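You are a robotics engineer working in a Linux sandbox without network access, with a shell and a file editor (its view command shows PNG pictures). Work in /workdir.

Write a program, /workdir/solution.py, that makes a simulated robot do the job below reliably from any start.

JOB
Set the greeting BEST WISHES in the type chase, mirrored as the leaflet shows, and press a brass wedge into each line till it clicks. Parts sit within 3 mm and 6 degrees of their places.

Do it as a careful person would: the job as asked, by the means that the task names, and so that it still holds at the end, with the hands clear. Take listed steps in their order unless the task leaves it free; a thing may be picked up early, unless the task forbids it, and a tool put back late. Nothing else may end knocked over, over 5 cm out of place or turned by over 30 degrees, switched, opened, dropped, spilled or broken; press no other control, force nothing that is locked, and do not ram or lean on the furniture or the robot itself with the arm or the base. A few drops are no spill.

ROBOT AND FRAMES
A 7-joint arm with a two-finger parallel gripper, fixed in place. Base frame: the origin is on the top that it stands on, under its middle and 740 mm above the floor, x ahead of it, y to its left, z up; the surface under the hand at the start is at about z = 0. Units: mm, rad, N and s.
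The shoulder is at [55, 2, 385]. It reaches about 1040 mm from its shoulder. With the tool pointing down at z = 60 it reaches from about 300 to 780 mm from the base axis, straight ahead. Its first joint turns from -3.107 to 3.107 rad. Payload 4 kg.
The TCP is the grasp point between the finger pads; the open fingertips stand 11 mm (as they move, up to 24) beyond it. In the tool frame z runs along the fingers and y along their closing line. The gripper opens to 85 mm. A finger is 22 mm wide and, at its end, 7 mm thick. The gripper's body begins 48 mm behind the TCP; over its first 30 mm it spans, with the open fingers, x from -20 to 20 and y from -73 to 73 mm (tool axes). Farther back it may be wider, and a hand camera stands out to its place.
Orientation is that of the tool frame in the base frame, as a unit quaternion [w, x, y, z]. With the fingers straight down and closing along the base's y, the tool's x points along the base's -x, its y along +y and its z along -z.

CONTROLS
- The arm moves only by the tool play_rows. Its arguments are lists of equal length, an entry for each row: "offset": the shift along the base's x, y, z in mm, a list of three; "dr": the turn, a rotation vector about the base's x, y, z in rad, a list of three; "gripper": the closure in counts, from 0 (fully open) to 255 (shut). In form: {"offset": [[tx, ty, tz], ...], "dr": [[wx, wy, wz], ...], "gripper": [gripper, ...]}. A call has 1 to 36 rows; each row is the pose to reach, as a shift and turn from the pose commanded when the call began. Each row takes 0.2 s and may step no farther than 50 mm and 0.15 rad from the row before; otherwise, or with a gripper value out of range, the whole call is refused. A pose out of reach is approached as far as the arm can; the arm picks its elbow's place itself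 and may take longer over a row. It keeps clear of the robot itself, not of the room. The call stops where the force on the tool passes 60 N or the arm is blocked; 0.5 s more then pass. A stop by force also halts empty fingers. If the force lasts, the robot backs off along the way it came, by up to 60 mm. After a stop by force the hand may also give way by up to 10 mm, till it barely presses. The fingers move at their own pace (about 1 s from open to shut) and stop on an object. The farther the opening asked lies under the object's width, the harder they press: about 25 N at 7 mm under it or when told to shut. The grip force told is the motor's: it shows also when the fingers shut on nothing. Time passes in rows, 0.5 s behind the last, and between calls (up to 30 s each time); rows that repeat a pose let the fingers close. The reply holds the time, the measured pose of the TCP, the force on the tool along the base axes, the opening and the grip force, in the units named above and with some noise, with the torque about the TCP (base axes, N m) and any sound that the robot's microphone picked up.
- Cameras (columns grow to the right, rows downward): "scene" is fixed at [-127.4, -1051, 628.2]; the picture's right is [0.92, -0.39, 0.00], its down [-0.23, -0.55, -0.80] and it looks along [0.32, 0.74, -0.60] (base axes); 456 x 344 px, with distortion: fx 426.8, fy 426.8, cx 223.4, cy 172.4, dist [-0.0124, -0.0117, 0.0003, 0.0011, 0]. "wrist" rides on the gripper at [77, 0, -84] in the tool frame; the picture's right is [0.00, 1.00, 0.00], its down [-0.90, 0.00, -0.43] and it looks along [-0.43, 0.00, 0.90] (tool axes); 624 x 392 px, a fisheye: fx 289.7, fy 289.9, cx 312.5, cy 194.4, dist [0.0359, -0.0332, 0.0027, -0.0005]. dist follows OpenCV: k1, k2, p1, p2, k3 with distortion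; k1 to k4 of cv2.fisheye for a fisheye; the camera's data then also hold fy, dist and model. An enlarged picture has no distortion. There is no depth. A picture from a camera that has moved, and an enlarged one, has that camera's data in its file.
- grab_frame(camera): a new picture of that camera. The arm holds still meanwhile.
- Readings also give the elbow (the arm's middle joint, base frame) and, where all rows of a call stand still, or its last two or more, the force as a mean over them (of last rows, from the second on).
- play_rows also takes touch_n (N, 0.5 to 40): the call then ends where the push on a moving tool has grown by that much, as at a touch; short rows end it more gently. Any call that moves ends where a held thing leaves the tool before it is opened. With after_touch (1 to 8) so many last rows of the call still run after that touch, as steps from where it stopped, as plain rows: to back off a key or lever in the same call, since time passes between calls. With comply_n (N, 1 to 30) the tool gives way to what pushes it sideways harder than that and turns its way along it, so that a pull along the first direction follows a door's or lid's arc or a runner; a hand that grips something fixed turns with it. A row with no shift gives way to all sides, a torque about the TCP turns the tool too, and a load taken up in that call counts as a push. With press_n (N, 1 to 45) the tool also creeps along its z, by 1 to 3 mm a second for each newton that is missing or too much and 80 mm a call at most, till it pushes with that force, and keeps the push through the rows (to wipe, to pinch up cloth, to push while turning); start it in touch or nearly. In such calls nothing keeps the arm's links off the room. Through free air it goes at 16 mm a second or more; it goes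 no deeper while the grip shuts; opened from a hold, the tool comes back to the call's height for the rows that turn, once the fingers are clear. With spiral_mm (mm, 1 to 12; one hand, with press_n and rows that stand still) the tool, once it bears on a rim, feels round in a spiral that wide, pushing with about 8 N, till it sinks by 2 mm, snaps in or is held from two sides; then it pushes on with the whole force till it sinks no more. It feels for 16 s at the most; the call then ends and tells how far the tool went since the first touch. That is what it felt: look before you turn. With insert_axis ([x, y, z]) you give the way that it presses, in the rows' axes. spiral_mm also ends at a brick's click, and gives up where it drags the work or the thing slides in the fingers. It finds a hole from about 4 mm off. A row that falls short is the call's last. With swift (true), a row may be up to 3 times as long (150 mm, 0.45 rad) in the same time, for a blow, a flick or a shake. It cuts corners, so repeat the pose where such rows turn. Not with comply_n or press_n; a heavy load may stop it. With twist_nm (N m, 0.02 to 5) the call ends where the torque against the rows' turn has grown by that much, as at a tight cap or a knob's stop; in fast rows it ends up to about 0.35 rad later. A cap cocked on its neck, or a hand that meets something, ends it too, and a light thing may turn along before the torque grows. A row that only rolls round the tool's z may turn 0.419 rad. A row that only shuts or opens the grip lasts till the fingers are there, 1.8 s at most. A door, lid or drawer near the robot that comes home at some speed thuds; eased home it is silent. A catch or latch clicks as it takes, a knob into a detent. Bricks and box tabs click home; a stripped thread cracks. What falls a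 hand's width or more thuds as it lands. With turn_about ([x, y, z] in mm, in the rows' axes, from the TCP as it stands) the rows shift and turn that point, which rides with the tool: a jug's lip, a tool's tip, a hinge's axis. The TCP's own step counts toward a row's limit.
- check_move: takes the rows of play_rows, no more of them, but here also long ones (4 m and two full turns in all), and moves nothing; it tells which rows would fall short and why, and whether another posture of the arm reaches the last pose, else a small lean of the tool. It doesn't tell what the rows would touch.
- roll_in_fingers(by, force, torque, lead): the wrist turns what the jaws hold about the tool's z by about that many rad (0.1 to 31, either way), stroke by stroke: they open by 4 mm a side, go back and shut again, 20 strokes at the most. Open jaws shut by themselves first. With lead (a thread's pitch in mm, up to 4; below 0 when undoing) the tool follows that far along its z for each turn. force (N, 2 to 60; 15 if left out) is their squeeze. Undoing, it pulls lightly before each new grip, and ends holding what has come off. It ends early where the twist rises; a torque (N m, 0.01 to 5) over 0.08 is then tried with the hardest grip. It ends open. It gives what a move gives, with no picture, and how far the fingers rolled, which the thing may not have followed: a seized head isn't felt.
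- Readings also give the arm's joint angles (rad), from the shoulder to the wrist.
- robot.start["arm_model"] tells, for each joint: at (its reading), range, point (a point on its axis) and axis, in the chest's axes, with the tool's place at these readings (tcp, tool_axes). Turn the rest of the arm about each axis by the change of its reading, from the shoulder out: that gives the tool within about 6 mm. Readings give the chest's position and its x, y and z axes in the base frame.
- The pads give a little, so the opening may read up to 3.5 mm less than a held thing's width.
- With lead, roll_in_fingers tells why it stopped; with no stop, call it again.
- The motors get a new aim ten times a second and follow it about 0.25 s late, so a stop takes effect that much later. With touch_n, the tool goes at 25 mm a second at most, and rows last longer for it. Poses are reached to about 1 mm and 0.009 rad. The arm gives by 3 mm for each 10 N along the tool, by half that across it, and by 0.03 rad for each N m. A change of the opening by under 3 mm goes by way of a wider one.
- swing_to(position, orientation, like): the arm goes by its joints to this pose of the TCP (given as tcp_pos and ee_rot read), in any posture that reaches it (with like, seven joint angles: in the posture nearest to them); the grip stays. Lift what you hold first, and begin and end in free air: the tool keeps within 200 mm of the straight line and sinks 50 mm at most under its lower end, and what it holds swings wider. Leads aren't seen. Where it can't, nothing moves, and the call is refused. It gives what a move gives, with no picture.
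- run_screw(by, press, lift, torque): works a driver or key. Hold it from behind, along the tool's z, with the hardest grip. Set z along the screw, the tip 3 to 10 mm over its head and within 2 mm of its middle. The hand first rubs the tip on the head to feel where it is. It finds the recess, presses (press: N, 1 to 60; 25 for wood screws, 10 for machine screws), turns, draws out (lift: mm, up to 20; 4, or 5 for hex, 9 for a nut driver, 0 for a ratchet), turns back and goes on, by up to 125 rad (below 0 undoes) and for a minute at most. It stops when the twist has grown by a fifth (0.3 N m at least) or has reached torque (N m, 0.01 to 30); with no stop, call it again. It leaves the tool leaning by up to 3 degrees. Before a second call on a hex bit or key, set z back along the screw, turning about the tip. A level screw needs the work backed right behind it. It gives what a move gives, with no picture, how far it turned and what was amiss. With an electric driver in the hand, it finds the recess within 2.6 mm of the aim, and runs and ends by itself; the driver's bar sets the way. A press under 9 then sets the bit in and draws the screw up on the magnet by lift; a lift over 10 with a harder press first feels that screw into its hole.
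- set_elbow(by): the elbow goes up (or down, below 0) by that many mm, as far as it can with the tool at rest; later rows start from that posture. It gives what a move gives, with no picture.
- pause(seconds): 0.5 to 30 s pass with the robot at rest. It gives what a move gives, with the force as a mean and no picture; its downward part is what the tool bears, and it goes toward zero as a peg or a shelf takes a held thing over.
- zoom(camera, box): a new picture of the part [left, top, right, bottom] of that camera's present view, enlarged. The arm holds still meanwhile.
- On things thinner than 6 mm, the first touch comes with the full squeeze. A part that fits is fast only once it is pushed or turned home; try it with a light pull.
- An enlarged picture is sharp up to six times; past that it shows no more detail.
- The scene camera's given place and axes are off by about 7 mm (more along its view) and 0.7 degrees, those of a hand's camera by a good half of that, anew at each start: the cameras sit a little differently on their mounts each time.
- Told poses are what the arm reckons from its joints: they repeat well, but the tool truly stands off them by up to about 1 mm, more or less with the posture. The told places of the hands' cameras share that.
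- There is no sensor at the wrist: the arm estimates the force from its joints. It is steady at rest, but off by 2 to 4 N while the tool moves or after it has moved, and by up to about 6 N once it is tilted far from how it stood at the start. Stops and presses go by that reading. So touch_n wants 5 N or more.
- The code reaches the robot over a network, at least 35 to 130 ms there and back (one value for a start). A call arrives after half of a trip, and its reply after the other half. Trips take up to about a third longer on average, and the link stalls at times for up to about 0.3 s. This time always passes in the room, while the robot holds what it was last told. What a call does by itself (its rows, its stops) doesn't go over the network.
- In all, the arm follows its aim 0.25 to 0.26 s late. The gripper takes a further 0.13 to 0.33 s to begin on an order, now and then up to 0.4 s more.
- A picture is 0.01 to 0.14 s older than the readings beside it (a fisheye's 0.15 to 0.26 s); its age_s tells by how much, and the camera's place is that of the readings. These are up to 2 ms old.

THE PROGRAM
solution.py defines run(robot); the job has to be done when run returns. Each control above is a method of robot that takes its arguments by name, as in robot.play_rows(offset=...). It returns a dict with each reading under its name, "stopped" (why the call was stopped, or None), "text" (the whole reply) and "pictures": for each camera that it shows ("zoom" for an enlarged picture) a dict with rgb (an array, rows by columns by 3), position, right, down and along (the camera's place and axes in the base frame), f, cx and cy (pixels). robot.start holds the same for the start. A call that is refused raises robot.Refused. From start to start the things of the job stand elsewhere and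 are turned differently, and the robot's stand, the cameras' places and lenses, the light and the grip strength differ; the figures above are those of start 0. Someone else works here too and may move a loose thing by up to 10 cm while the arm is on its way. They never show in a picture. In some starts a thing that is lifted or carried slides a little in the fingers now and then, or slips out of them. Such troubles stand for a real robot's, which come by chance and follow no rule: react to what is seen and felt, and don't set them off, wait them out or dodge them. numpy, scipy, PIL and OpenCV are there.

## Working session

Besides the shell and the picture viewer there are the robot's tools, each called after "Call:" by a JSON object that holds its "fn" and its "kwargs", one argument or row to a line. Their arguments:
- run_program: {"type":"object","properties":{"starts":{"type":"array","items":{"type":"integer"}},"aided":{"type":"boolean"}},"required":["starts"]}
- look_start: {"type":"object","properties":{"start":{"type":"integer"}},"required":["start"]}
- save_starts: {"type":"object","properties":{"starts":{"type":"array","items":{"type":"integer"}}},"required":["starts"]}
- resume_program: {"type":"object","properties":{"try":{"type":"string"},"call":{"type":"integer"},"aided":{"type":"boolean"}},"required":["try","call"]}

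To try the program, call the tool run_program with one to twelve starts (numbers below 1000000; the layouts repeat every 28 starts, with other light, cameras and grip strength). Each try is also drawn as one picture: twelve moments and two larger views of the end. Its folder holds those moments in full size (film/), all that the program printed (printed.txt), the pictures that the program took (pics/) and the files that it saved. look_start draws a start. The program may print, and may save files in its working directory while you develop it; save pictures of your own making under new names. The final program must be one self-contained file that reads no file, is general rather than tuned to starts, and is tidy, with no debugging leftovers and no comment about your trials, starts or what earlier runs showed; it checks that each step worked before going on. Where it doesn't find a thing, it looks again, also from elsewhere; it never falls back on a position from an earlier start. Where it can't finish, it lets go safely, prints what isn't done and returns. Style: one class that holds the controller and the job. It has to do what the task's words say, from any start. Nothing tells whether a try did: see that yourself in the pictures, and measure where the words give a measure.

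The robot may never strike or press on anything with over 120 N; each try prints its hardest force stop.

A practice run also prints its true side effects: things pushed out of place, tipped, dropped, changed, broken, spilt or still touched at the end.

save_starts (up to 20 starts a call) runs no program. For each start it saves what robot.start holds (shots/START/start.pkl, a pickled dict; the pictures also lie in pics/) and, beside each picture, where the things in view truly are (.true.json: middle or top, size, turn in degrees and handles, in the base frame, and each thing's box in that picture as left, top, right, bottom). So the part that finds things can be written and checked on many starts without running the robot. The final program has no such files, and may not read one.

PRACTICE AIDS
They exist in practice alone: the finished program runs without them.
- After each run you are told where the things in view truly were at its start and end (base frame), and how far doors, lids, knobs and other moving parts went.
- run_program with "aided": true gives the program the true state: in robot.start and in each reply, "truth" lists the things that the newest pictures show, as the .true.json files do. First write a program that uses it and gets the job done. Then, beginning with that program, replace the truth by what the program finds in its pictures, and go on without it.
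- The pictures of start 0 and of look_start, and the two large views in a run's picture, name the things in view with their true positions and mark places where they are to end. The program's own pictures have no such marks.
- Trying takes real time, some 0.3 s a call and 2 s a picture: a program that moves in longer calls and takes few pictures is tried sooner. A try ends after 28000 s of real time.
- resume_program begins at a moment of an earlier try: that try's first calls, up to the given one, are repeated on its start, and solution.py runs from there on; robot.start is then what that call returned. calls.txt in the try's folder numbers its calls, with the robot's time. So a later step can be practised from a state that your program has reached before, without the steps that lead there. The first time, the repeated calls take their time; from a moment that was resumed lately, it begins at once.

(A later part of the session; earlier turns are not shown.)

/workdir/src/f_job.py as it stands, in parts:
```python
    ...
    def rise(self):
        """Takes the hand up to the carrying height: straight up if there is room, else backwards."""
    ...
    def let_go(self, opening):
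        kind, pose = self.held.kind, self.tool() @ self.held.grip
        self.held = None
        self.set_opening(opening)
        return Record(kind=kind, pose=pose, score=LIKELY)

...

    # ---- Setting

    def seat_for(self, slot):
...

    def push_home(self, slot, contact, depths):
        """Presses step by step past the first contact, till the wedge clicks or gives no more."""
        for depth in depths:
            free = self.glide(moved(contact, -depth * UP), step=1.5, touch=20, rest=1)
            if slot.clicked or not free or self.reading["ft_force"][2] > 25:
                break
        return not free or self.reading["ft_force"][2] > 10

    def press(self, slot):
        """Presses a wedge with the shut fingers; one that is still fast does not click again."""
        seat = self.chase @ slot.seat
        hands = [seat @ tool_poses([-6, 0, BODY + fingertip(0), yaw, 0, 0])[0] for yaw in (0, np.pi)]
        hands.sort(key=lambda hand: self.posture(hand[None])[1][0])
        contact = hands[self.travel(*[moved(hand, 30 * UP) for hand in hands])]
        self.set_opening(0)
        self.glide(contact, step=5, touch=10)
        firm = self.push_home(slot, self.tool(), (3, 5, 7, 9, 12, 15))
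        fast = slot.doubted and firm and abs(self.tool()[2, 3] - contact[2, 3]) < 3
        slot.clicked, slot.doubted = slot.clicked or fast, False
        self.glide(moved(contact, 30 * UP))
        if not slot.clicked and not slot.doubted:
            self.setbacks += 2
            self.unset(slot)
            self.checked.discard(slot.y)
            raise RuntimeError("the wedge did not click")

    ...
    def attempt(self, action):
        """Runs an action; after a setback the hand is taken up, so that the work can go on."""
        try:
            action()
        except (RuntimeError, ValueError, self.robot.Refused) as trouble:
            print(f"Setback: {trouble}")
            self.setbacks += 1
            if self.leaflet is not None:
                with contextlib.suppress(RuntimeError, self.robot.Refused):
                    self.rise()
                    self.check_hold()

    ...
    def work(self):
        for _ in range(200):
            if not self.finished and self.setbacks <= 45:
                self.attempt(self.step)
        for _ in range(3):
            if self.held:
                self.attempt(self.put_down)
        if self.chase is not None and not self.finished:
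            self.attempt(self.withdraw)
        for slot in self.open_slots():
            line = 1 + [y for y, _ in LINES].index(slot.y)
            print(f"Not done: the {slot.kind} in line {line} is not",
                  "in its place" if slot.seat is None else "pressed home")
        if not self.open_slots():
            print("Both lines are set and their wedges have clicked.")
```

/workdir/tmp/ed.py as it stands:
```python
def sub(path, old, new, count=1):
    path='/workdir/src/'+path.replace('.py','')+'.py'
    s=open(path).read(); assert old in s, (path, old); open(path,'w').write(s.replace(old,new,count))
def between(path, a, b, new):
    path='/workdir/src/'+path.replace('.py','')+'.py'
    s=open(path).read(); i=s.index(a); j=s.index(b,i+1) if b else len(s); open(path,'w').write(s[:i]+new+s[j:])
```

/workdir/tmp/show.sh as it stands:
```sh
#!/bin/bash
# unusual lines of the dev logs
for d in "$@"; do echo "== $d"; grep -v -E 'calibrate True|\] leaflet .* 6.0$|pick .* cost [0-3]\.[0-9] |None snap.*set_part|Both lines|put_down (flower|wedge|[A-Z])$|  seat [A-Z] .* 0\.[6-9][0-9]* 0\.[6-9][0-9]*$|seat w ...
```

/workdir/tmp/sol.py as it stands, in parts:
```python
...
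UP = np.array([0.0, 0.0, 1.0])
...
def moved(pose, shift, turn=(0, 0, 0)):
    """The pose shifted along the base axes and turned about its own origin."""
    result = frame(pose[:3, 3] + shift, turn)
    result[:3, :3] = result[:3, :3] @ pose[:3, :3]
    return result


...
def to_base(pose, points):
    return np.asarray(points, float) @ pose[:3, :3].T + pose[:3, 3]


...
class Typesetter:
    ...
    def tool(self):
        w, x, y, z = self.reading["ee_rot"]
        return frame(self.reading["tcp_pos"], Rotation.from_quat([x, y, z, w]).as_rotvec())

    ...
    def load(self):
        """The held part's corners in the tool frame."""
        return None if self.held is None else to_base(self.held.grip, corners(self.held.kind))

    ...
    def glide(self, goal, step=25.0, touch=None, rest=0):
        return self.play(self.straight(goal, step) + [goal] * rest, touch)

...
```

Call:
{"fn": "run_program", "kwargs": {
  "starts": [0,20,6,12,14,17,26]
}}

```text
start 0: the program ran to its end; ended at 538 s after 418 calls; force stops 0; side effects: none; picture: runs/021_start0/film.png
truly, at the start (base frame, mm): type chase middle [98.0, -409.0, 10.0], turned -39.0 degrees; flower block middle [259.0, -43.0, 12.0], turned -56.0 degrees; letter b block middle [337.0, -476.0, 12.0], turned -105.0 degrees; letter e block middle [319.0, -239.0, 16.0], turned 49.0 degrees; letter s block middle [244.0, -361.0, 12.0], turned -59.0 degrees; letter t block middle [318.0, -341.0, 12.0], turned -175.0 degrees; flower block middle [107.0, -599.0, 12.0], turned -45.0 degrees; letter w block middle [310.0, -184.0, 16.0], turned -64.0 degrees; letter i block middle [297.0, -484.0, 12.0], turned 171.0 degrees; letter s block middle [353.0, -428.0, 12.0], turned 155.0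 degrees; letter h block middle [455.0, -132.0, 12.0], turned -53.0 degrees; letter e block middle [379.0, -667.0, 16.0], turned -142.0 degrees; letter s block middle [310.0, -404.0, 12.0], turned -169.0 degrees; brass wedge middle [332.0, -110.0, 15.0], turned -76.0 degrees; brass wedge middle [24.0, -618.0, 11.0], turned 4.0 degrees
truly, at the end (base frame, mm): type chase middle [98.0, -409.0, 10.0], turned -39.0 degrees; flower block middle [82.0, -367.0, 22.0], turned 141.0 degrees; letter b block middle [139.0, -414.0, 22.0], turned -39.0 degrees; letter e block middle [125.0, -402.0, 22.0], turned -39.0 degrees; letter s block middle [112.0, -391.0, 22.0], turned -39.0 degrees; letter t block middle [98.0, -380.0, 22.0], turned -39.0 degrees; flower block middle [154.0, -426.0, 22.0], turned -39.0 degrees; letter w block middle [122.0, -458.0, 22.0], turned -39.0 degrees; letter i block middle [106.0, -445.0, 22.0], turned 141.0 degrees; letter s block middle [95.0, -436.0, 22.0], turned -39.0 degrees; letter h block middle [80.0, -424.0, 22.0], turned -39.0 degrees; letter e block middle [65.0, -411.0, 22.0], turned -39.0 degrees; letter s block middle [52.0, -401.0, 22.0], turned -39.0 degrees; brass wedge middle [39.0, -390.0, 21.0], turned 141.0 degrees; brass wedge middle [68.0, -356.0, 21.0], turned -39.0 degrees; cream type tray middle [278.0, -190.0, 6.0], turned -90.0 degrees
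END setbacks 0 open 0

start 20: the program ran to its end; ended at 532 s after 431 calls; force stops 0; side effects: none; picture: runs/021_start20/film.png
truly, at the start (base frame, mm): type chase middle [358.0, -356.0, 10.0], turned 95.0 degrees; flower block middle [517.0, -30.0, 12.0], turned 134.0 degrees; letter b block middle [478.0, -703.0, 12.0], turned -6.0 degrees; letter e block middle [193.0, -288.0, 12.0], turned 54.0 degrees; letter s block middle [394.0, -503.0, 16.0], turned 76.0 degrees; letter t block middle [220.0, -369.0, 12.0], turned -177.0 degrees; flower block middle [152.0, -466.0, 12.0], turned -108.0 degrees; letter w block middle [245.0, -319.0, 12.0], turned 140.0 degrees; letter i block middle [574.0, -650.0, 12.0], turned -77.0 degrees; letter s block middle [231.0, -514.0, 16.0], turned -140.0 degrees; letter h block middle [381.0, 17.0, 12.0], turned -173.0 degrees; letter e block middle [451.0, -375.0, 12.0], turned -125.0 degrees; letter s block middle [113.0, -260.0, 12.0], turned 20.0 degrees; brass wedge middle [449.0, -240.0, 11.0], turned -86.0 degrees; brass wedge middle [147.0, -518.0, 11.0], turned -17.0 degrees
truly, at the end (base frame, mm): type chase middle [358.0, -356.0, 10.0], turned 95.0 degrees; flower block middle [330.0, -304.0, 22.0], turned 95.0 degrees; letter b block middle [332.0, -323.0, 22.0], turned 95.0 degrees; letter e block middle [383.0, -377.0, 22.0], turned 95.0 degrees; letter s block middle [379.0, -338.0, 22.0], turned 95.0 degrees; letter t block middle [337.0, -376.0, 22.0], turned 95.0 degrees; flower block middle [339.0, -396.0, 22.0], turned -85.0 degrees; letter w block middle [376.0, -304.0, 22.0], turned 95.0 degrees; letter i block middle [377.0, -324.0, 22.0], turned -85.0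 degrees; letter s block middle [336.0, -358.0, 22.0], turned 95.0 degrees; letter h block middle [381.0, -357.0, 22.0], turned 95.0 degrees; letter e block middle [334.0, -341.0, 22.0], turned 95.0 degrees; letter s block middle [384.0, -394.0, 22.0], turned 95.0 degrees; brass wedge middle [386.0, -410.0, 21.0], turned -85.0 degrees; brass wedge middle [341.0, -415.0, 21.0], turned -85.0 degrees; cream type tray middle [331.0, -147.0, 6.0], turned -86.0 degrees
END setbacks 0 open 0

start 6: the program ran to its end; ended at 523 s after 441 calls; force stops 0; side effects: none; picture: runs/021_start6/film.png
truly, at the start (base frame, mm): type chase middle [449.0, -215.0, 10.0], turned -53.0 degrees; flower block middle [419.0, -348.0, 12.0], turned -77.0 degrees; letter b block middle [562.0, -519.0, 12.0], turned -68.0 degrees; letter e block middle [237.0, -304.0, 12.0], turned 109.0 degrees; letter s block middle [407.0, -446.0, 12.0], turned -60.0 degrees; letter t block middle [303.0, -225.0, 12.0], turned 4.0 degrees; flower block middle [519.0, -115.0, 12.0], turned -105.0 degrees; letter w block middle [342.0, 161.0, 12.0], turned -46.0 degrees; letter i block middle [735.0, -337.0, 16.0], turned 141.0 degrees; letter s block middle [394.0, -296.0, 12.0], turned 169.0 degrees; letter h block middle [337.0, 4.0, 16.0], turned 142.0 degrees; letter e block middle [555.0, -150.0, 12.0], turned 19.0 degrees; letter s block middle [303.0, -331.0, 12.0], turned 10.0 degrees; brass wedge middle [284.0, 36.0, 15.0], turned 133.0 degrees; brass wedge middle [617.0, -237.0, 15.0], turned -7.0 degrees; letter r block middle [556.0, -346.0, 16.0], turned -37.0 degrees
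truly, at the end (base frame, mm): type chase middle [449.0, -215.0, 10.0], turned -53.0 degrees; flower block middle [499.0, -245.0, 22.0], turned -53.0 degrees; letter b block middle [488.0, -229.0, 22.0], turned -54.0 degrees; letter e block middle [416.0, -209.0, 22.0], turned -54.0 degrees; letter s block middle [467.0, -201.0, 22.0], turned -54.0 degrees; letter t block middle [456.0, -187.0, 22.0], turned -54.0 degrees; flower block middle [444.0, -170.0, 22.0], turned -54.0 degrees; letter w block middle [460.0, -268.0, 22.0], turned -53.0 degrees; letter i block middle [448.0, -252.0, 22.0], turned 127.0 degrees; letter s block middle [406.0, -196.0, 22.0], turned -54.0 degrees; letter h block middle [429.0, -225.0, 22.0], turned -54.0 degrees; letter e block middle [477.0, -215.0, 22.0], turned -54.0 degrees; letter s block middle [440.0, -241.0, 22.0], turned -53.0 degrees; brass wedge middle [397.0, -182.0, 21.0], turned 127.0 degrees; brass wedge middle [433.0, -156.0, 21.0], turned -54.0 degrees; cream type tray middle [296.0, -44.0, 6.0], turned -45.0 degrees
END setbacks 3 open 0

start 12: the program ran to its end; ended at 583 s after 462 calls; force stops 0; side effects: none; picture: runs/021_start12/film.png
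truly, at the start (base frame, mm): type chase middle [204.0, -359.0, 10.0], turned 92.0 degrees; flower block middle [257.0, -4.0, 12.0], turned 124.0 degrees; letter b block middle [57.0, -599.0, 12.0], turned -175.0 degrees; letter e block middle [67.0, -308.0, 12.0], turned 36.0 degrees; letter s block middle [404.0, -398.0, 12.0], turned -97.0 degrees; letter t block middle [365.0, -174.0, 16.0], turned -168.0 degrees; flower block middle [402.0, -333.0, 12.0], turned 152.0 degrees; letter w block middle [559.0, -79.0, 12.0], turned -114.0 degrees; letter i block middle [417.0, -706.0, 12.0], turned 171.0 degrees; letter s block middle [343.0, -296.0, 12.0], turned 5.0 degrees; letter h block middle [83.0, -353.0, 12.0], turned 6.0 degrees; letter e block middle [57.0, -406.0, 12.0], turned -100.0 degrees; letter s block middle [343.0, -374.0, 12.0], turned -114.0 degrees; brass wedge middle [407.0, 6.0, 11.0], turned 114.0 degrees; brass wedge middle [388.0, -650.0, 15.0], turned -91.0 degrees; letter r block middle [248.0, -538.0, 16.0], turned -82.0 degrees
truly, at the end (base frame, mm): type chase middle [204.0, -359.0, 10.0], turned 92.0 degrees; flower block middle [183.0, -398.0, 22.0], turned -88.0 degrees; letter b block middle [180.0, -325.0, 22.0], turned 92.0 degrees; letter e block middle [227.0, -382.0, 22.0], turned 92.0 degrees; letter s block middle [228.0, -398.0, 22.0], turned 92.0 degrees; letter t block middle [182.0, -378.0, 22.0], turned 92.0 degrees; flower block middle [179.0, -305.0, 22.0], turned 92.0 degrees; letter w block middle [224.0, -308.0, 22.0], turned 92.0 degrees; letter i block middle [225.0, -328.0, 22.0], turned 92.0 degrees; letter s block middle [226.0, -342.0, 22.0], turned 92.0 degrees; letter h block middle [226.0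, -362.0, 22.0], turned 92.0 degrees; letter e block middle [180.0, -343.0, 22.0], turned 92.0 degrees; letter s block middle [181.0, -360.0, 22.0], turned 92.0 degrees; brass wedge middle [183.0, -417.0, 21.0], turned 92.0 degrees; brass wedge middle [228.0, -415.0, 21.0], turned 92.0 degrees; cream type tray middle [280.0, -150.0, 6.0], turned -92.0 degrees
END setbacks 2 open 0

start 14: the program ran to its end; ended at 516 s after 411 calls; force stops 0; side effects: none; picture: runs/021_start14/film.png
truly, at the start (base frame, mm): type chase middle [245.0, -356.0, 10.0], turned -104.0 degrees; flower block middle [93.0, -267.0, 12.0], turned -18.0 degrees; letter b block middle [195.0, -603.0, 16.0], turned -55.0 degrees; letter e block middle [252.0, -158.0, 16.0], turned -122.0 degrees; letter s block middle [318.0, -572.0, 16.0], turned 114.0 degrees; letter t block middle [80.0, -349.0, 12.0], turned -18.0 degrees; flower block middle [41.0, -505.0, 12.0], turned 59.0 degrees; letter w block middle [388.0, -315.0, 12.0], turned -136.0 degrees; letter i block middle [257.0, -645.0, 16.0], turned 105.0 degrees; letter s block middle [136.0, -386.0, 12.0], turned 38.0 degrees; letter h block middle [445.0, -30.0, 12.0], turned 67.0 degrees; letter e block middle [367.0, -508.0, 16.0], turned -35.0 degrees; letter s block middle [346.0, -6.0, 12.0], turned 133.0 degrees; brass wedge middle [274.0, -14.0, 11.0], turned 79.0 degrees; brass wedge middle [244.0, -696.0, 11.0], turned 128.0 degrees; letter r block middle [248.0, -538.0, 16.0], turned -82.0 degrees
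truly, at the end (base frame, mm): type chase middle [245.0, -356.0, 10.0], turned -104.0 degrees; flower block middle [276.0, -323.0, 22.0], turned -104.0 degrees; letter b block middle [259.0, -395.0, 22.0], turned -104.0 degrees; letter e block middle [228.0, -327.0, 22.0], turned -104.0 degrees; letter s block middle [267.0, -361.0, 22.0], turned -104.0 degrees; letter t block middle [271.0, -343.0, 22.0], turned -104.0 degrees; flower block middle [253.0, -414.0, 22.0], turned 76.0 degrees; letter w block middle [211.0, -399.0, 22.0], turned -104.0 degrees; letter i block middle [216.0, -379.0, 22.0], turned 76.0 degrees; letter s block middle [220.0, -365.0, 22.0], turned -104.0 degrees; letter h block middle [224.0, -346.0, 22.0], turned -104.0 degrees; letter e block middle [262.0, -377.0, 22.0], turned -104.0 degrees; letter s block middle [233.0, -311.0, 22.0], turned -104.0 degrees; brass wedge middle [237.0, -295.0, 21.0], turned -104.0 degrees; brass wedge middle [280.0, -305.0, 21.0], turned -104.0 degrees; cream type tray middle [278.0, -140.0, 6.0], turned -90.0 degrees
END setbacks 0 open 0

start 17: the program ran to its end; ended at 500 s after 410 calls; force stops 0; side effects: none; picture: runs/021_start17/film.png
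truly, at the start (base frame, mm): type chase middle [95.0, -436.0, 10.0], turned -177.0 degrees; flower block middle [16.0, -562.0, 12.0], turned -162.0 degrees; letter b block middle [250.0, -658.0, 16.0], turned 101.0 degrees; letter e block middle [245.0, -226.0, 16.0], turned 120.0 degrees; letter s block middle [161.0, -541.0, 12.0], turned -30.0 degrees; letter t block middle [336.0, -248.0, 16.0], turned 167.0 degrees; flower block middle [54.0, -613.0, 12.0], turned 63.0 degrees; letter w block middle [249.0, -418.0, 12.0], turned -149.0 degrees; letter i block middle [350.0, -478.0, 12.0], turned 46.0 degrees; letter s block middle [394.0, -762.0, 12.0], turned 12.0 degrees; letter h block middle [343.0, -93.0, 12.0], turned 133.0 degrees; letter e block middle [290.0, -516.0, 12.0], turned 110.0 degrees; letter s block middle [351.0, -434.0, 12.0], turned -4.0 degrees; brass wedge middle [446.0, -211.0, 11.0], turned -40.0 degrees; brass wedge middle [233.0, -522.0, 11.0], turned 176.0 degrees; letter r block middle [198.0, -638.0, 16.0], turned -82.0 degrees
truly, at the end (base frame, mm): type chase middle [95.0, -436.0, 10.0], turned -177.0 degrees; flower block middle [135.0, -456.0, 22.0], turned 3.0 degrees; letter b block middle [61.0, -460.0, 22.0], turned -177.0 degrees; letter e block middle [118.0, -412.0, 22.0], turned -177.0 degrees; letter s block middle [96.0, -458.0, 22.0], turned -177.0 degrees; letter t block middle [114.0, -457.0, 22.0], turned -177.0 degrees; flower block middle [42.0, -461.0, 22.0], turned 3.0 degrees; letter w block middle [44.0, -416.0, 22.0], turned -177.0 degrees; letter i block middle [64.0, -415.0, 22.0], turned -177.0 degrees; letter s block middle [135.0, -412.0, 22.0], turned -177.0 degrees; letter h block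 middle [98.0, -413.0, 22.0], turned -177.0 degrees; letter e block middle [79.0, -459.0, 22.0], turned -177.0 degrees; letter s block middle [78.0, -414.0, 22.0], turned -177.0 degrees; brass wedge middle [151.0, -410.0, 21.0], turned 3.0 degrees; brass wedge middle [153.0, -455.0, 21.0], turned -176.0 degrees; letter r block middle [198.0, -638.0, 16.0], turned -82.0 degrees
END setbacks 0 open 0

start 26: the program ran to its end; ended at 560 s after 450 calls; force stops 0; side effects: none; picture: runs/021_start26/film.png
truly, at the start (base frame, mm): type chase middle [463.0, 284.0, 10.0], turned -3.0 degrees; flower block middle [182.0, 380.0, 16.0], turned 147.0 degrees; letter b block middle [422.0, 378.0, 12.0], turned 19.0 degrees; letter e block middle [119.0, 382.0, 12.0], turned 9.0 degrees; letter s block middle [602.0, 411.0, 16.0], turned 152.0 degrees; letter t block middle [541.0, 141.0, 12.0], turned -20.0 degrees; flower block middle [722.0, 391.0, 16.0], turned 81.0 degrees; letter w block middle [356.0, 425.0, 12.0], turned -98.0 degrees; letter i block middle [671.0, 159.0, 12.0], turned -101.0 degrees; letter s block middle [489.0, 111.0, 12.0], turned 91.0 degrees; letter h block middle [278.0, 296.0, 16.0], turned -9.0 degrees; letter e block middle [477.0, 435.0, 12.0], turned -162.0 degrees; letter s block middle [380.0, 377.0, 12.0], turned 166.0 degrees; brass wedge middle [428.0, 190.0, 11.0], turned -109.0 degrees; brass wedge middle [797.0, 284.0, 11.0], turned 144.0 degrees; letter a block middle [198.0, 298.0, 16.0], turned -2.0 degrees
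truly, at the end (base frame, mm): type chase middle [463.0, 284.0, 10.0], turned -3.0 degrees; flower block middle [519.0, 303.0, 22.0], turned -3.0 degrees; letter b block middle [499.0, 304.0, 22.0], turned -3.0 degrees; letter e block middle [438.0, 262.0, 22.0], turned -3.0 degrees; letter s block middle [464.0, 306.0, 22.0], turned -3.0 degrees; letter t block middle [446.0, 307.0, 22.0], turned -3.0 degrees; flower block middle [425.0, 308.0, 22.0], turned -3.0 degrees; letter w block middle [512.0, 259.0, 22.0], turned -3.0 degrees; letter i block middle [491.0, 259.0, 22.0], turned 177.0 degrees; letter s block middle [477.0, 260.0, 22.0], turned -3.0 degrees; letter h block middle [458.0, 261.0, 22.0], turned -3.0 degrees; letter e block middle [481.0, 305.0, 22.0], turned -3.0 degrees; letter s block middle [421.0, 264.0, 22.0], turned -3.0 degrees; brass wedge middle [408.0, 309.0, 21.0], turned 177.0 degrees; brass wedge middle [405.0, 264.0, 21.0], turned -4.0 degrees; cream type tray middle [240.0, 328.0, 6.0], turned 0.0 degrees
END setbacks 1 open 0
```

```bash
cd /workdir; N=22 tmp/show.sh 021_start0 021_start20 021_start6 021_start12 021_start14 021_start17 021_start26 | grep -v -E "touch None.*withdraw|\] press$"
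```

```text
== 021_start0
[72s #64]   hold True [-0.1, 0.4, 2.0] [0.1, -0.5, -0.0] w 24.0
[122s #71]   chase True [2.8, 0.0, -0.1] [0.0, 0.1, 0.1]
[188s #82] pick flower [258.4, -42.3, -0.0] yaw 124.5 tilt 0.0 score 0.83 cost 5.1 open 40 tool [125.0, 20.0, -0.0]
[393s #111] pick E [378.1, -666.4, 3.8] yaw -142.1 tilt 0.1 score 0.8 cost 5.8 open 34 tool [-52.0, 10.0, -0.0]
[501s #126]   ! None pop F [-1.6, -2.0, 0.3] at [36.2, -386.9, 46.0] w 24.0  set_part, push_home, glide]
[515s #127]   ! stopped in row 6: touch None F [0.7, 1.1, 2.1] at [62.9, -350.9, 54.8] w 0.0  [press, press, push_home, glide]
[538s #128] END setbacks 0 open 0 cpu 27
== 021_start20
[72s #63] unwind [-3.051, -0.857, -2.812, 1.806, -0.487, 0.564, -0.257]
[109s #67] pick B [478.4, -702.4, 0.1] yaw -6.4 tilt 0.0 score 0.84 cost 4.8 open 35 tool [-96.0, 30.0, 0.0]
[318s #100] pick I [574.8, -649.9, -0.1] yaw 102.8 tilt 0.3 score 0.76 cost 7.1 open 35 tool [-7.0, 50.0, -0.0]
[343s #103] unwind [-2.18, 1.199, -0.48, 2.014, -1.328, 0.422, 3.042]
[532s #129] END setbacks 0 open 0 cpu 28
== 021_start6
Setback: the fingers did not get hold of the B
Setback: the B is not where it was
[218s #90]   ! stopped in row 8: the held thing left the tool; the commanded pose is now the measured one None F [1.6, -1.0, 1.3] at [449.3, -160.6, 81.3] w 16.3  [attempt, st
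Setback: the flower slipped out of the fingers
[304s #111] pick I [734.3, -336.6, 3.9] yaw 140.6 tilt 0.2 score 0.8 cost 5.8 open 40 tool [-39.0, 10.0, 0.0]
[329s #117]   hold True [0.8, -0.7, -1.7] [-0.1, -0.1, 0.1] w 24.0
[460s #136] pick wedge [283.0, 37.5, 3.7] yaw 133.5 tilt 0.1 score 0.84 cost 5.5 open 40 tool [-47.0, -30.0, -0.0]
[466s #137]   hold True [1.2, -0.7, -1.7] [0.0, -0.3, 0.0] w 24.0
[523s #144] END setbacks 3 open 0 cpu 30
== 021_start12
[153s #74]   hold True [0.2, 0.1, 0.6] [-0.1, 5.0, 0.1] w 23.9
[208s #81] pick flower [257.0, -3.2, 0.1] yaw -56.2 tilt 0.0 score 0.87 cost 5.0 open 40 tool [124.0, 30.0, 0.0]
[217s #82] unwind [-0.241, 0.881, 0.286, 2.288, 2.321, -0.66, 0.321]
[221s #82] unwound [-0.012, 0.571, 0.489, 1.279, 2.632, -1.817, -0.49] [477.6, -20.2, 399.5]
[225s #84]   hold True [-1.7, -0.0, 3.1] [0.0, -0.6, 0.1] w 23.9
[241s #85] unwind [0.072, 0.789, 0.305, 2.025, 2.58, -0.407, -0.642]
[246s #85] unwound [0.281, 0.361, 0.613, 1.489, 2.936, -1.356, -0.969] [498.9, -64.0, 400.4]
[266s #88] unwind [-1.019, 0.81, 0.38, 1.939, 2.566, -0.531, -2.876]
[356s #98] pick I [417.7, -706.0, -0.1] yaw 170.2 tilt 0.4 score 0.81 cost 5.2 open 40 tool [-10.0, 40.0, 0.0]
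Setback: the fingers did not get hold of the I
Setback: the I is not where it was
[388s #108] pick I [355.9, -722.1, -0.2] yaw 169.0 tilt 0.4 score 0.85 cost 4.8 open 28 tool [-101.0, 20.0, 0.0]
[583s #137] END setbacks 2 open 0 cpu 32
== 021_start14
[369s #106] pick E [252.0, -158.0, 3.8] yaw -121.4 tilt 0.1 score 0.76 cost 4.8 open 34 tool [-31.0, -10.0, -0.0]
[445s #119] pick wedge [274.2, -14.0, -0.2] yaw 79.3 tilt 0.2 score 0.8 cost 5.3 open 40 tool [79.0, 40.0, 0.0]
[451s #120]   hold True [0.9, 0.1, -0.5] [0.1, 10.3, -0.1] w 24.0
[456s #122]   hold True [-1.7, 0.1, -0.1] [0.0, -15.5, -0.0] w 24.0
[515s #127] END setbacks 0 open 0 cpu 25
== 021_start17
[82s #67]   seat flower [1.0, 0.1, 0.6] [-0.2, 0.5, -0.5] 0.72 0.88
[379s #113] pick S [394.0, -762.1, 0.1] yaw 12.7 tilt 0.0 score 0.8 cost 5.3 open 32 tool [-77.0, 30.0, -0.0]
[434s #122] pick wedge [446.0, -210.8, -0.1] yaw 140.5 tilt 0.3 score 0.81 cost 4.4 open 30 tool [-129.0, 10.0, -0.0]
[440s #123]   hold True [-2.0, 0.0, 1.7] [0.0, 0.0, 0.0] w 14.0
[474s #129]   seat wedge [-0.9, 0.0, 1.6] [0.1, -1.1, -0.3] 0.72 0.97
[500s #130] END setbacks 0 open 0 cpu 27
== 021_start26
[197s #86] pick flower [721.6, 390.7, 3.9] yaw 80.6 tilt 0.1 score 0.87 cost 4.7 open 36 tool [-9.0, 20.0, 0.0]
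[355s #110] search H
Setback: the wedge is not where it was
[491s #148] pick wedge [802.5, 354.8, -0.1] yaw 143.6 tilt 0.2 score 0.97 cost 5.8 open 24 tool [54.0, 30.0, -0.0]
[560s #156] END setbacks 1 open 0 cpu 36
```

```bash
cd /workdir; tail -12 runs/021_start0/dev.txt | cut -c1-190; echo; grep -n -B3 -A6 'did not get hold' runs/021_start6/dev.txt runs/021_start12/dev.txt | cut -d/ -f3- | cut -c1-170; echo; grep -n -B2 -A8 'slipped' runs/021_start6/dev.txt | cut -c1-170; grep -h -c 'snap' runs/021_*/dev.txt | tr '\n' ' '; grep -h 'snap' runs/021_*/dev.txt | grep -c press; grep parts runs/021_start26/dev.txt; grep -A3 search runs/021_start26/dev.txt
```

```text
[398s #111] put_down E
[412s #115] pick E [300.7, -518.4, -0.0] yaw -150.2 tilt 0.4 score 0.81 cost 0.4 open 40 tool [-150.0, -0.0, 0.0]
[438s #119] pick S [308.6, -403.3, -0.0] yaw -168.4 tilt 0.7 score 0.78 cost 0.5 open 40 tool [12.0, -1.0, 0.0]
[484s #124] pick wedge [331.6, -109.4, 3.8] yaw 104.1 tilt 0.2 score 0.86 cost 1.3 open 40 tool [104.0, 0.0, -0.0]
[500s #126]   ! None snap F [-1.3, -1.7, -0.1] at [35.5, -386.6, 46.1] w 24.0  ['attempt', 'step', 'set_part', 'glide']
[501s #126]   ! None pop F [-1.6, -2.0, 0.3] at [36.2, -386.9, 46.0] w 24.0  ['step', 'set_part', 'push_home', 'glide']
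[502s #126]   ! None snap F [-3.1, -0.2, 9.7] at [35.6, -386.5, 45.9] w 24.0  ['step', 'set_part', 'push_home', 'glide']
[505s #127] press
[515s #127]   ! stopped in row 6: touch None F [0.7, 1.1, 2.1] at [62.9, -350.9, 54.8] w 0.0  ['press', 'press', 'push_home', 'glide']
[538s #128]   seat S [0.2, 0.3, -0.3] [0.2, 0.1, -0.4] 0.76 0.67
Both lines are set and their wedges have clicked.
[538s #128] END setbacks 0 open 0 cpu 27

dev.txt-3-[52s #61] parts W:0.80 flower:0.83 wedge:0.77 A:0.85 E:0.74 None:0.00 None:0.00 None:0.00 B:0.79 R:0.75 wedge:0.78 I:0.79 T:0.78 E:0.72 S:0.73 S:0.72 S:0.74 flo
dev.txt-4-[60s #62] pick flower [419.2, -347.2, -0.1] yaw 103.3 tilt 0.3 score 0.83 cost 0.1 open 40 tool [-77.0, -0.0, 0.0]
dev.txt-5-[84s #66] pick B [562.6, -517.5, -0.1] yaw -68.5 tilt 0.2 score 0.82 cost 2.6 open 40 tool [-68.0, -0.0, -0.0]
dev.txt:6:Setback: the fingers did not get hold of the B
dev.txt-7-Setback: the B is not where it was
dev.txt-8-[111s #74] pick B [486.4, -566.8, -0.1] yaw -68.2 tilt 0.2 score 0.82 cost 0.4 open 40 tool [-68.0, -0.0, -0.0]
dev.txt-9-[137s #78] pick E [554.9, -149.3, -0.2] yaw 18.8 tilt 0.3 score 0.79 cost 0.7 open 34 tool [19.0, -0.0, 0.0]
dev.txt-10-[161s #82] pick S [407.7, -444.9, -0.2] yaw -60.0 tilt 0.3 score 0.82 cost 0.1 open 40 tool [-60.0, -0.0, -0.0]
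dev.txt-11-[186s #86] pick T [303.1, -224.1, -0.2] yaw 4.3 tilt 0.1 score 0.79 cost 0.8 open 40 tool [4.0, -0.0, 0.0]
dev.txt-12-[210s #90] pick flower [520.1, -113.9, -0.1] yaw 74.7 tilt 0.1 score 0.82 cost 0.3 open 40 tool [-105.0, -0.0, -0.0]
--
dev.txt-23-[321s #94] pick W [559.8, -78.4, -0.1] yaw -114.6 tilt 0.2 score 0.77 cost 1.2 open 40 tool [-115.0, -0.0, 0.0]
dev.txt-24-[342s #97]   seat W [1.3, 0.2, 0.4] [0.0, -0.4, 0.2] 0.77 0.83
dev.txt-25-[356s #98] pick I [417.7, -706.0, -0.1] yaw 170.2 tilt 0.4 score 0.81 cost 5.2 open 40 tool [-10.0, 40.0, 0.0]
dev.txt:26:Setback: the fingers did not get hold of the I
dev.txt-27-Setback: the I is not where it was
dev.txt-28-[388s #108] pick I [355.9, -722.1, -0.2] yaw 169.0 tilt 0.4 score 0.85 cost 4.8 open 28 tool [-101.0, 20.0, 0.0]
dev.txt-29-[394s #108] put_down I
dev.txt-30-[408s #112] pick I [319.9, -540.6, 3.8] yaw -14.9 tilt 0.2 score 0.81 cost 0.4 open 40 tool [-15.0, -0.0, 0.0]
dev.txt-31-[432s #116] pick S [344.0, -295.4, -0.1] yaw 5.4 tilt 0.6 score 0.75 cost 0.7 open 40 tool [-175.0, -0.0, -0.0]
dev.txt-32-[458s #120] pick H [83.8, -352.3, -0.1] yaw 5.7 tilt 0.4 score 0.79 cost 1.7 open 30 tool [-174.0, -0.0, -0.0]

12-[210s #90] pick flower [520.1, -113.9, -0.1] yaw 74.7 tilt 0.1 score 0.82 cost 0.3 open 40 tool [-105.0, -0.0, -0.0]
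13-[218s #90]   ! stopped in row 8: the held thing left the tool; the commanded pose is now the measured one None F [1.6, -1.0, 1.3] at [449.3, -160.6, 81.3] w 16.3  ['at
14:Setback: the flower slipped out of the fingers
15-[228s #98] pick flower [498.7, -125.8, -0.1] yaw 87.3 tilt 0.2 score 0.81 cost 0.3 open 40 tool [-93.0, -0.0, 0.0]
16-[256s #103] pick wedge [617.3, -236.6, 3.8] yaw 173.0 tilt 0.1 score 0.89 cost 0.4 open 40 tool [-7.0, 0.0, -0.0]
17-[270s #105]   ! None snap F [0.7, 1.3, 3.3] at [429.9, -150.6, 45.9] w 24.0  ['step', 'set_part', 'push_home', 'glide']
18-[279s #107] pick W [341.9, 162.4, -0.1] yaw -46.6 tilt 0.1 score 0.79 cost 0.8 open 40 tool [-47.0, -0.0, 0.0]
19-[299s #110]   seat W [1.2, -0.2, 0.6] [0.1, -0.2, -0.3] 0.77 0.86
20-[304s #111] pick I [734.3, -336.6, 3.9] yaw 140.6 tilt 0.2 score 0.8 cost 5.8 open 40 tool [-39.0, 10.0, 0.0]
21-[310s #111] put_down I
22-[322s #115] pick I [419.0, -380.5, -0.1] yaw 164.8 tilt 0.6 score 0.82 cost 0.1 open 40 tool [-15.0, -1.0, -0.0]
3 2 2 2 2 2 2 0
[61s #65] parts S:0.76 flower:0.76 wedge:0.83 I:0.74 None:0.00 R:0.77 wedge:0.73 None:0.00 T:0.84 S:0.80 E:0.70 W:0.71 B:0.72 S:0.66 flower:0.74 E:0.66 A:0.79 A:0.78
[355s #110] search H
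[389s #126] pick H [278.1, 295.7, 3.8] yaw -9.3 tilt 0.1 score 0.8 cost 0.6 open 40 tool [-9.0, -0.0, 0.0]
[414s #130] pick E [119.1, 381.7, -0.2] yaw 8.2 tilt 0.2 score 0.74 cost 0.5 open 40 tool [8.0, -0.0, -0.0]
[439s #134] pick S [380.2, 376.7, -0.0] yaw 165.1 tilt 0.8 score 0.79 cost 1.4 open 40 tool [-15.0, -1.0, -0.0]
```

```bash
cd /workdir; grep -n -i swing runs/021_start12/calls.txt | cut -c1-260 | head -14; grep -c -i swing runs/021_start12/calls.txt; sed -n 12,22p runs/021_start12/dev.txt | cut -c1-170; grep -h -E 'unw' runs/01[1-9]*/dev.txt runs/02*/dev.txt | awk '/unwound/{n++; if ($9+0>1.3 || $9+0<1.15) b++} END{print n,b}'
```

```text
224:224 269.0 s swing_to
225:225 270.4 s swing_to
226:226 271.8 s swing_to
227:227 273.2 s swing_to
228:228 274.9 s swing_to
229:229 276.1 s swing_to
230:230 277.5 s swing_to
231:231 278.9 s swing_to
232:232 280.3 s swing_to
233:233 281.7 s swing_to
234:234 283.1 s swing_to
235:235 284.5 s swing_to
12
[217s #82] unwind [-0.241, 0.881, 0.286, 2.288, 2.321, -0.66, 0.321]
[221s #82] unwound [-0.012, 0.571, 0.489, 1.279, 2.632, -1.817, -0.49] [477.6, -20.2, 399.5]
[225s #84]   hold True [-1.7, -0.0, 3.1] [0.0, -0.6, 0.1] w 23.9
[234s #85] pick flower [460.0, -60.9, -0.2] yaw 105.0 tilt 0.1 score 0.81 cost 0.5 open 40 tool [105.0, -0.0, 0.0]
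[241s #85] unwind [0.072, 0.789, 0.305, 2.025, 2.58, -0.407, -0.642]
[246s #85] unwound [0.281, 0.361, 0.613, 1.489, 2.936, -1.356, -0.969] [498.9, -64.0, 400.4]
[266s #88] unwind [-1.019, 0.81, 0.38, 1.939, 2.566, -0.531, -2.876]
[284s #88] unwound [-1.422, 0.3, 0.016, 1.6, -0.002, 1.243, 0.005] [117.8, -417.3, 375.7]
[294s #90] pick wedge [407.2, 6.0, -0.2] yaw 114.0 tilt 0.1 score 0.87 cost 0.7 open 40 tool [-66.0, 0.0, 0.0]
[311s #92]   ! None snap F [-3.9, -2.3, 4.8] at [183.7, -422.3, 45.2] w 23.9  ['step', 'set_part', 'push_home', 'glide']
[314s #93]   seat wedge [-2.3, 0.0, 0.7] [0.1, 0.1, -0.3] 0.99 0.98
15 3
```

```bash
cd /workdir; cat > tmp/e35.py <<'E'
from ed import *
between('f_job','    def push_home(','    def press(','''    def push_home(self, slot, contact, depths):
        """Presses step by step past the first contact till the wedge clicks or gives no more.

        Tells whether it gave no more.
        """
        for depth in depths:
            if slot.clicked:
                break
            free = self.glide(moved(contact, -depth * UP), step=1.5, touch=20, rest=1)
            if not free or self.reading["ft_force"][2] > 25:
                return True
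        return self.reading["ft_force"][2] > 10

''')
sub('f_job','''        except (RuntimeError, ValueError, self.robot.Refused) as trouble:''','''        except (RuntimeError, ValueError, IndexError, cv2.error, self.robot.Refused) as trouble:''')
sub('f_job','''        for _ in range(3):
            if self.held:
                self.attempt(self.put_down)
''','''        for action in (self.put_down, self.put_down, self.put_down, self.lower_and_let_go):
            if self.held:
                self.attempt(action)
''')
sub('f_job','''    # ---- Setting
''','''    def lower_and_let_go(self):
        """Leaves the held part on whatever is under it."""
        height = to_base(self.tool(), self.load())[:, 2].min()
        self.glide(moved(self.tool(), -height * UP), touch=8, rest=1)
        self.let_go(self.held.width + 8)
        self.rise()

    # ---- Setting
''')
E
cd tmp; python3 e35.py; cd ..; cp -r src src_before_tidy; awk 'length>100{print FILENAME":"FNR": "$0}' src/[a-fy]*.py | cut -c5-; cat src/y_run.py; head -c 900 src/b_glyphs.py; python3 -m pyflakes --version; python3 -m pycodestyle --version
```

```text
c_helpers.py:44:     """Poses for rows of x, y, z, yaw, tilt, roll; a tilt points the fingers to the camera's side."""
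c_helpers.py:176:     """The outline and the inner edges that an eye sees of a polygon of x and z drawn out along y."""
d_arm.py:57:             self.slots += [Record(number=len(self.slots) + index, kind=kind, x=end + WIDTHS[kind] / 2, y=y, first=index == 0,
d_arm.py:119:         back = grid(np.linspace(-8, 8, 5), (inner + FINGER_BACK,), tip - np.array([6, 12, 20, 32]), (0,))
d_arm.py:165:         gaps = np.minimum(self.room_distance(points), points[..., 2] - self.ground[self.cell(points)])
d_arm.py:186:         return np.minimum(self.gaps(points, balls[:, 3], ignore).min(1), self.room_distance(arm).min(1) - 52)
d_arm.py:263:                 for radius, share, part, tilt in grid((340, 430, 540), (0, 0.5, 1), (0, 0.5, 1), (0, 1)):
d_arm.py:295:             if elbows is not None and self.clearance(poses, opening, None, load, elbows).min() >= margin:
d_arm.py:305:         if length(highest - self.reading["elbow"]) > 110 and highest[2] > self.reading["elbow"][2] + 8:
d_arm.py:326:             for way in (self.straight(moved(self.tool(), rise + shift), 30) for shift in (inward, 0)):
e_sight.py:106:             apart = (light[ring] < np.median(light[patch]) - 0.15) | (view.tones[ring] @ WARM > 0.28)
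e_sight.py:187:             strip = cv2.remap(light, pixels, None, cv2.INTER_LINEAR, borderValue=float(light.mean()))
e_sight.py:214:         edges = [prism_edges(body, CHASE_HALF[1], eye, SLATE, 3)[0], loop(PLATE, CHASE_TOP, WARM, 2)]
e_sight.py:228:         shapes = [(rectangle(CHASE_HALF[0] + 12, CHASE_HALF[1] + 12), -1), (rectangle(*CHASE_HALF), 1),
e_sight.py:231:             cv2.fillConvexPoly(pattern, np.round(np.array(polygon) / cell + half).astype(int), weight)
e_sight.py:244:         doubt = (reaches[0], reaches[0], 0.7 * loose, 0.001 * loose, 0.001 * loose, reaches[0] / 100)
e_sight.py:261:         poses = [self.fit_chase(view, self.spot_chase(view)[1], (8, 4, 2, 1), 8)[0] for view in views]
e_sight.py:334:             beyond = np.maximum(abs(x - slot.x) - WIDTHS[slot.kind] / 2, abs(y - slot.y) - LINE_HALF)
e_sight.py:348:             for shape, weight in (([np.array(rectangle(WIDTHS[kind] / 2, DEPTH / 2))], -1), (rings, 1)):
e_sight.py:349:                 cv2.fillPoly(face, [np.round(4 * ring + 81.5).astype(int) for ring in shape], weight)
e_sight.py:357:         """The edges that the eye sees of a loose, a held or a set part; of a set one only its top."""
e_sight.py:363:             body = [(x - np.copysign(inset, x), np.clip(z, inset, BODY - inset)) for x, z in section(kind)]
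e_sight.py:389:             cv2.fillPoly(raised, [np.round(8 * ring).astype(np.int32) for ring in rings], 1, shift=3)
e_sight.py:393:         agree = np.where(raised, ink, (body + brass) / 2 if part.kind == "wedge" else body - brass / 4)
e_sight.py:404:         pose, share = self.align(view, guess.pose, lambda eye: self.part_edges(guess.kind, eye, where),
e_sight.py:426:         face = (sample(cv2.GaussianBlur(ink - body, (0, 0), blur), pixels) + dark) / 2 * grow(inside, 3)
e_sight.py:431:         gains = windows.reshape(len(places), -1) @ self.stencils.T - 0.25 * abs(self.stencils).sum(1)
e_sight.py:445:         outline = self.on_plane(view, cv2.convexHull(np.argwhere(blob)[:, ::-1].astype(np.int32))[:, 0], height)
e_sight.py:453:             points = to_base(rest, corners(kind, False)) @ turns[:, :3, :3].transpose(0, 2, 1) + centre
e_sight.py:458:             for index in np.flatnonzero((errors <= np.roll(errors, 1)) & (errors < np.roll(errors, -1))):
e_sight.py:474:         known = [part for part in self.parts if part.kind and self.offside(view, middle(part), centre) < 15]
e_sight.py:486:                 fits += [self.fit_part(view, guess, doubt, (4, 2.5, 1.3, 0.8), hidden) for guess in guesses]
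e_sight.py:507:         on_table = self.share_around(view, part, self.bare_table(view.tones), hidden, foot=True) > 0.15
e_sight.py:542:         """Known parts give way to those found, and go where the picture shows that they are gone."""
e_sight.py:561:         shifts = grid((0, -5, 5, -10, 10), (0,), (0, 5, 10, -5), (0,), (0, -0.3, 0.3, -0.6, 0.6), (0,))
f_job.py:89:                                         self.random.uniform(-np.pi, np.pi) if distance > 400 else None)):
f_job.py:103:         looks += [(spot, 370, 210, None) for spot in self.table_spots((-410, -140, 140, 410), (-470, -220, 30))]
f_job.py:116:         """Holds from which a standing part goes straight into the slot, the fingers to the free side."""
f_job.py:143:         for axis, sign, tilt in itertools.product((0, 1), (1, -1), np.radians(np.arange(-40, 61, 10))):
f_job.py:152:             cost = 4 + max(tilt, -2 * tilt) + 3 * abs(across[2]) + 20 * (sides[0] > 0) + 20 * (sides[0] > 4)
f_job.py:191:                     best = Record(pose=hold.pose, grip=hold.grip.copy(), width=hold.width, cost=cost,
f_job.py:205:         gaps = [self.gaps(body + np.linspace(0.2, 1, 12)[:, None, None] * pull, 0, part).min() for pull in pulls]
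f_job.py:212:         tips = grid((-FINGER_HALF, FINGER_HALF), (-7, 7), (fingertip(0),)) @ poses[:, :3, :3].transpose(0, 2, 1)
f_job.py:228:                 best = within[np.argmin(costs[within] + np.where(gaps > 0, np.maximum(10 - gaps, 0) / 3, np.inf))]
f_job.py:311:         self.play([moved(self.tool(), 8 * UP), *self.straight(self.tool() @ frame(-HOVER * UP), 25)])
f_job.py:331:         """Takes the hand up to the carrying height: straight up if there is room, else backwards."""
f_job.py:337:             ways = [[moved(start, lift * UP), moved(start, height * UP + away * (back - back[2] * UP))]
f_job.py:340:                      if np.isfinite(self.posture(np.array(way))[1]).all() else -np.inf for way in ways]
f_job.py:366:                        for pose, low, high in self.low_boxes()] + [self.room_distance(spots) - 40], 0)
f_job.py:385:         """Poses for the held part at the first of the spots that suits the arm, standing if it can."""
f_job.py:391:             costs = self.posture(poses)[1] + self.posture(poses @ back)[1] + self.prospects(kind, places)
f_job.py:407:         index = self.travel(*[moved(place @ np.linalg.inv(self.held.grip), lift) for place in places])
f_job.py:447:         return np.array([seat @ frame((-back, 0, height)) @ np.linalg.inv(grip) for height in heights])
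f_job.py:490:             self.glide(self.over_slot(slot, self.held.grip, (0.3,), -0.9)[0], step=1, touch=9, rest=2)
f_job.py:497:         """Corrects later holds by a share of how far the held part sits off where it was meant to."""
f_job.py:520:         hands = [seat @ tool_poses([-6, 0, BODY + fingertip(0), yaw, 0, 0])[0] for yaw in (0, np.pi)]
f_job.py:561:                 self.look(to_base(self.chase, (self.random.uniform(-1, 1) * y, y, CHASE_TOP)), 220, 60)
f_job.py:570:         self.check_seats([slot for slot in self.slots if slot.y == y and slot.seat is not None], view)
def run(robot):
    Typesetter(robot).work()
# Outlines of the raised faces as seen from above: x,y in tenths of a mm, "|" before a hole.
OUTLINES = {
    "flower": "0,96 -12,90 -19,79 -23,63 -21,37 -44,51 -59,56 -73,55 -84,48 -85,36 -77,22 -64,10 "
              "-46,0 -62,-9 -74,-18 -83,-30 -86,-43 -80,-52 -73,-55 -62,-56 -48,-53 -23,-39 "
              "-23,-63 -19,-78 -10,-92 1,-96 13,-89 21,-73 23,-55 21,-35 38,-48 62,-56 78,-54 "
              "85,-47 85,-35 76,-21 67,-13 46,0 66,11 78,22 85,34 86,44 79,53 68,56 61,56 47,52 "
              "23,39 23,63 19,80 11,91 | -1,13 7,11 13,1 10,-7 1,-12 -7,-10 -13,-2 -10,8",
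    "B": "-55,83 -62,76 -66,68 -68,45 -66,34 -52,7 -71,-8 -80,-29 -79,-54 -71,-72 -64,-80 -52,-88 "
         "-23,-96 56,-96 79,-93 80,-80 62,-75 60,-73 60,58 61,74 65,77 80,82 80,94 -17,96 -38,92 "
         "| -23,-10 -9,-7 10,-9 13,-11 16,-23 15,-67 11,-73 -14,-75 -24,-71 -29,-64 -35,-48 "
         "-34,-27 -30,-
python3.13: No module named pyflakes
python3.13: No module named pycodestyle
```

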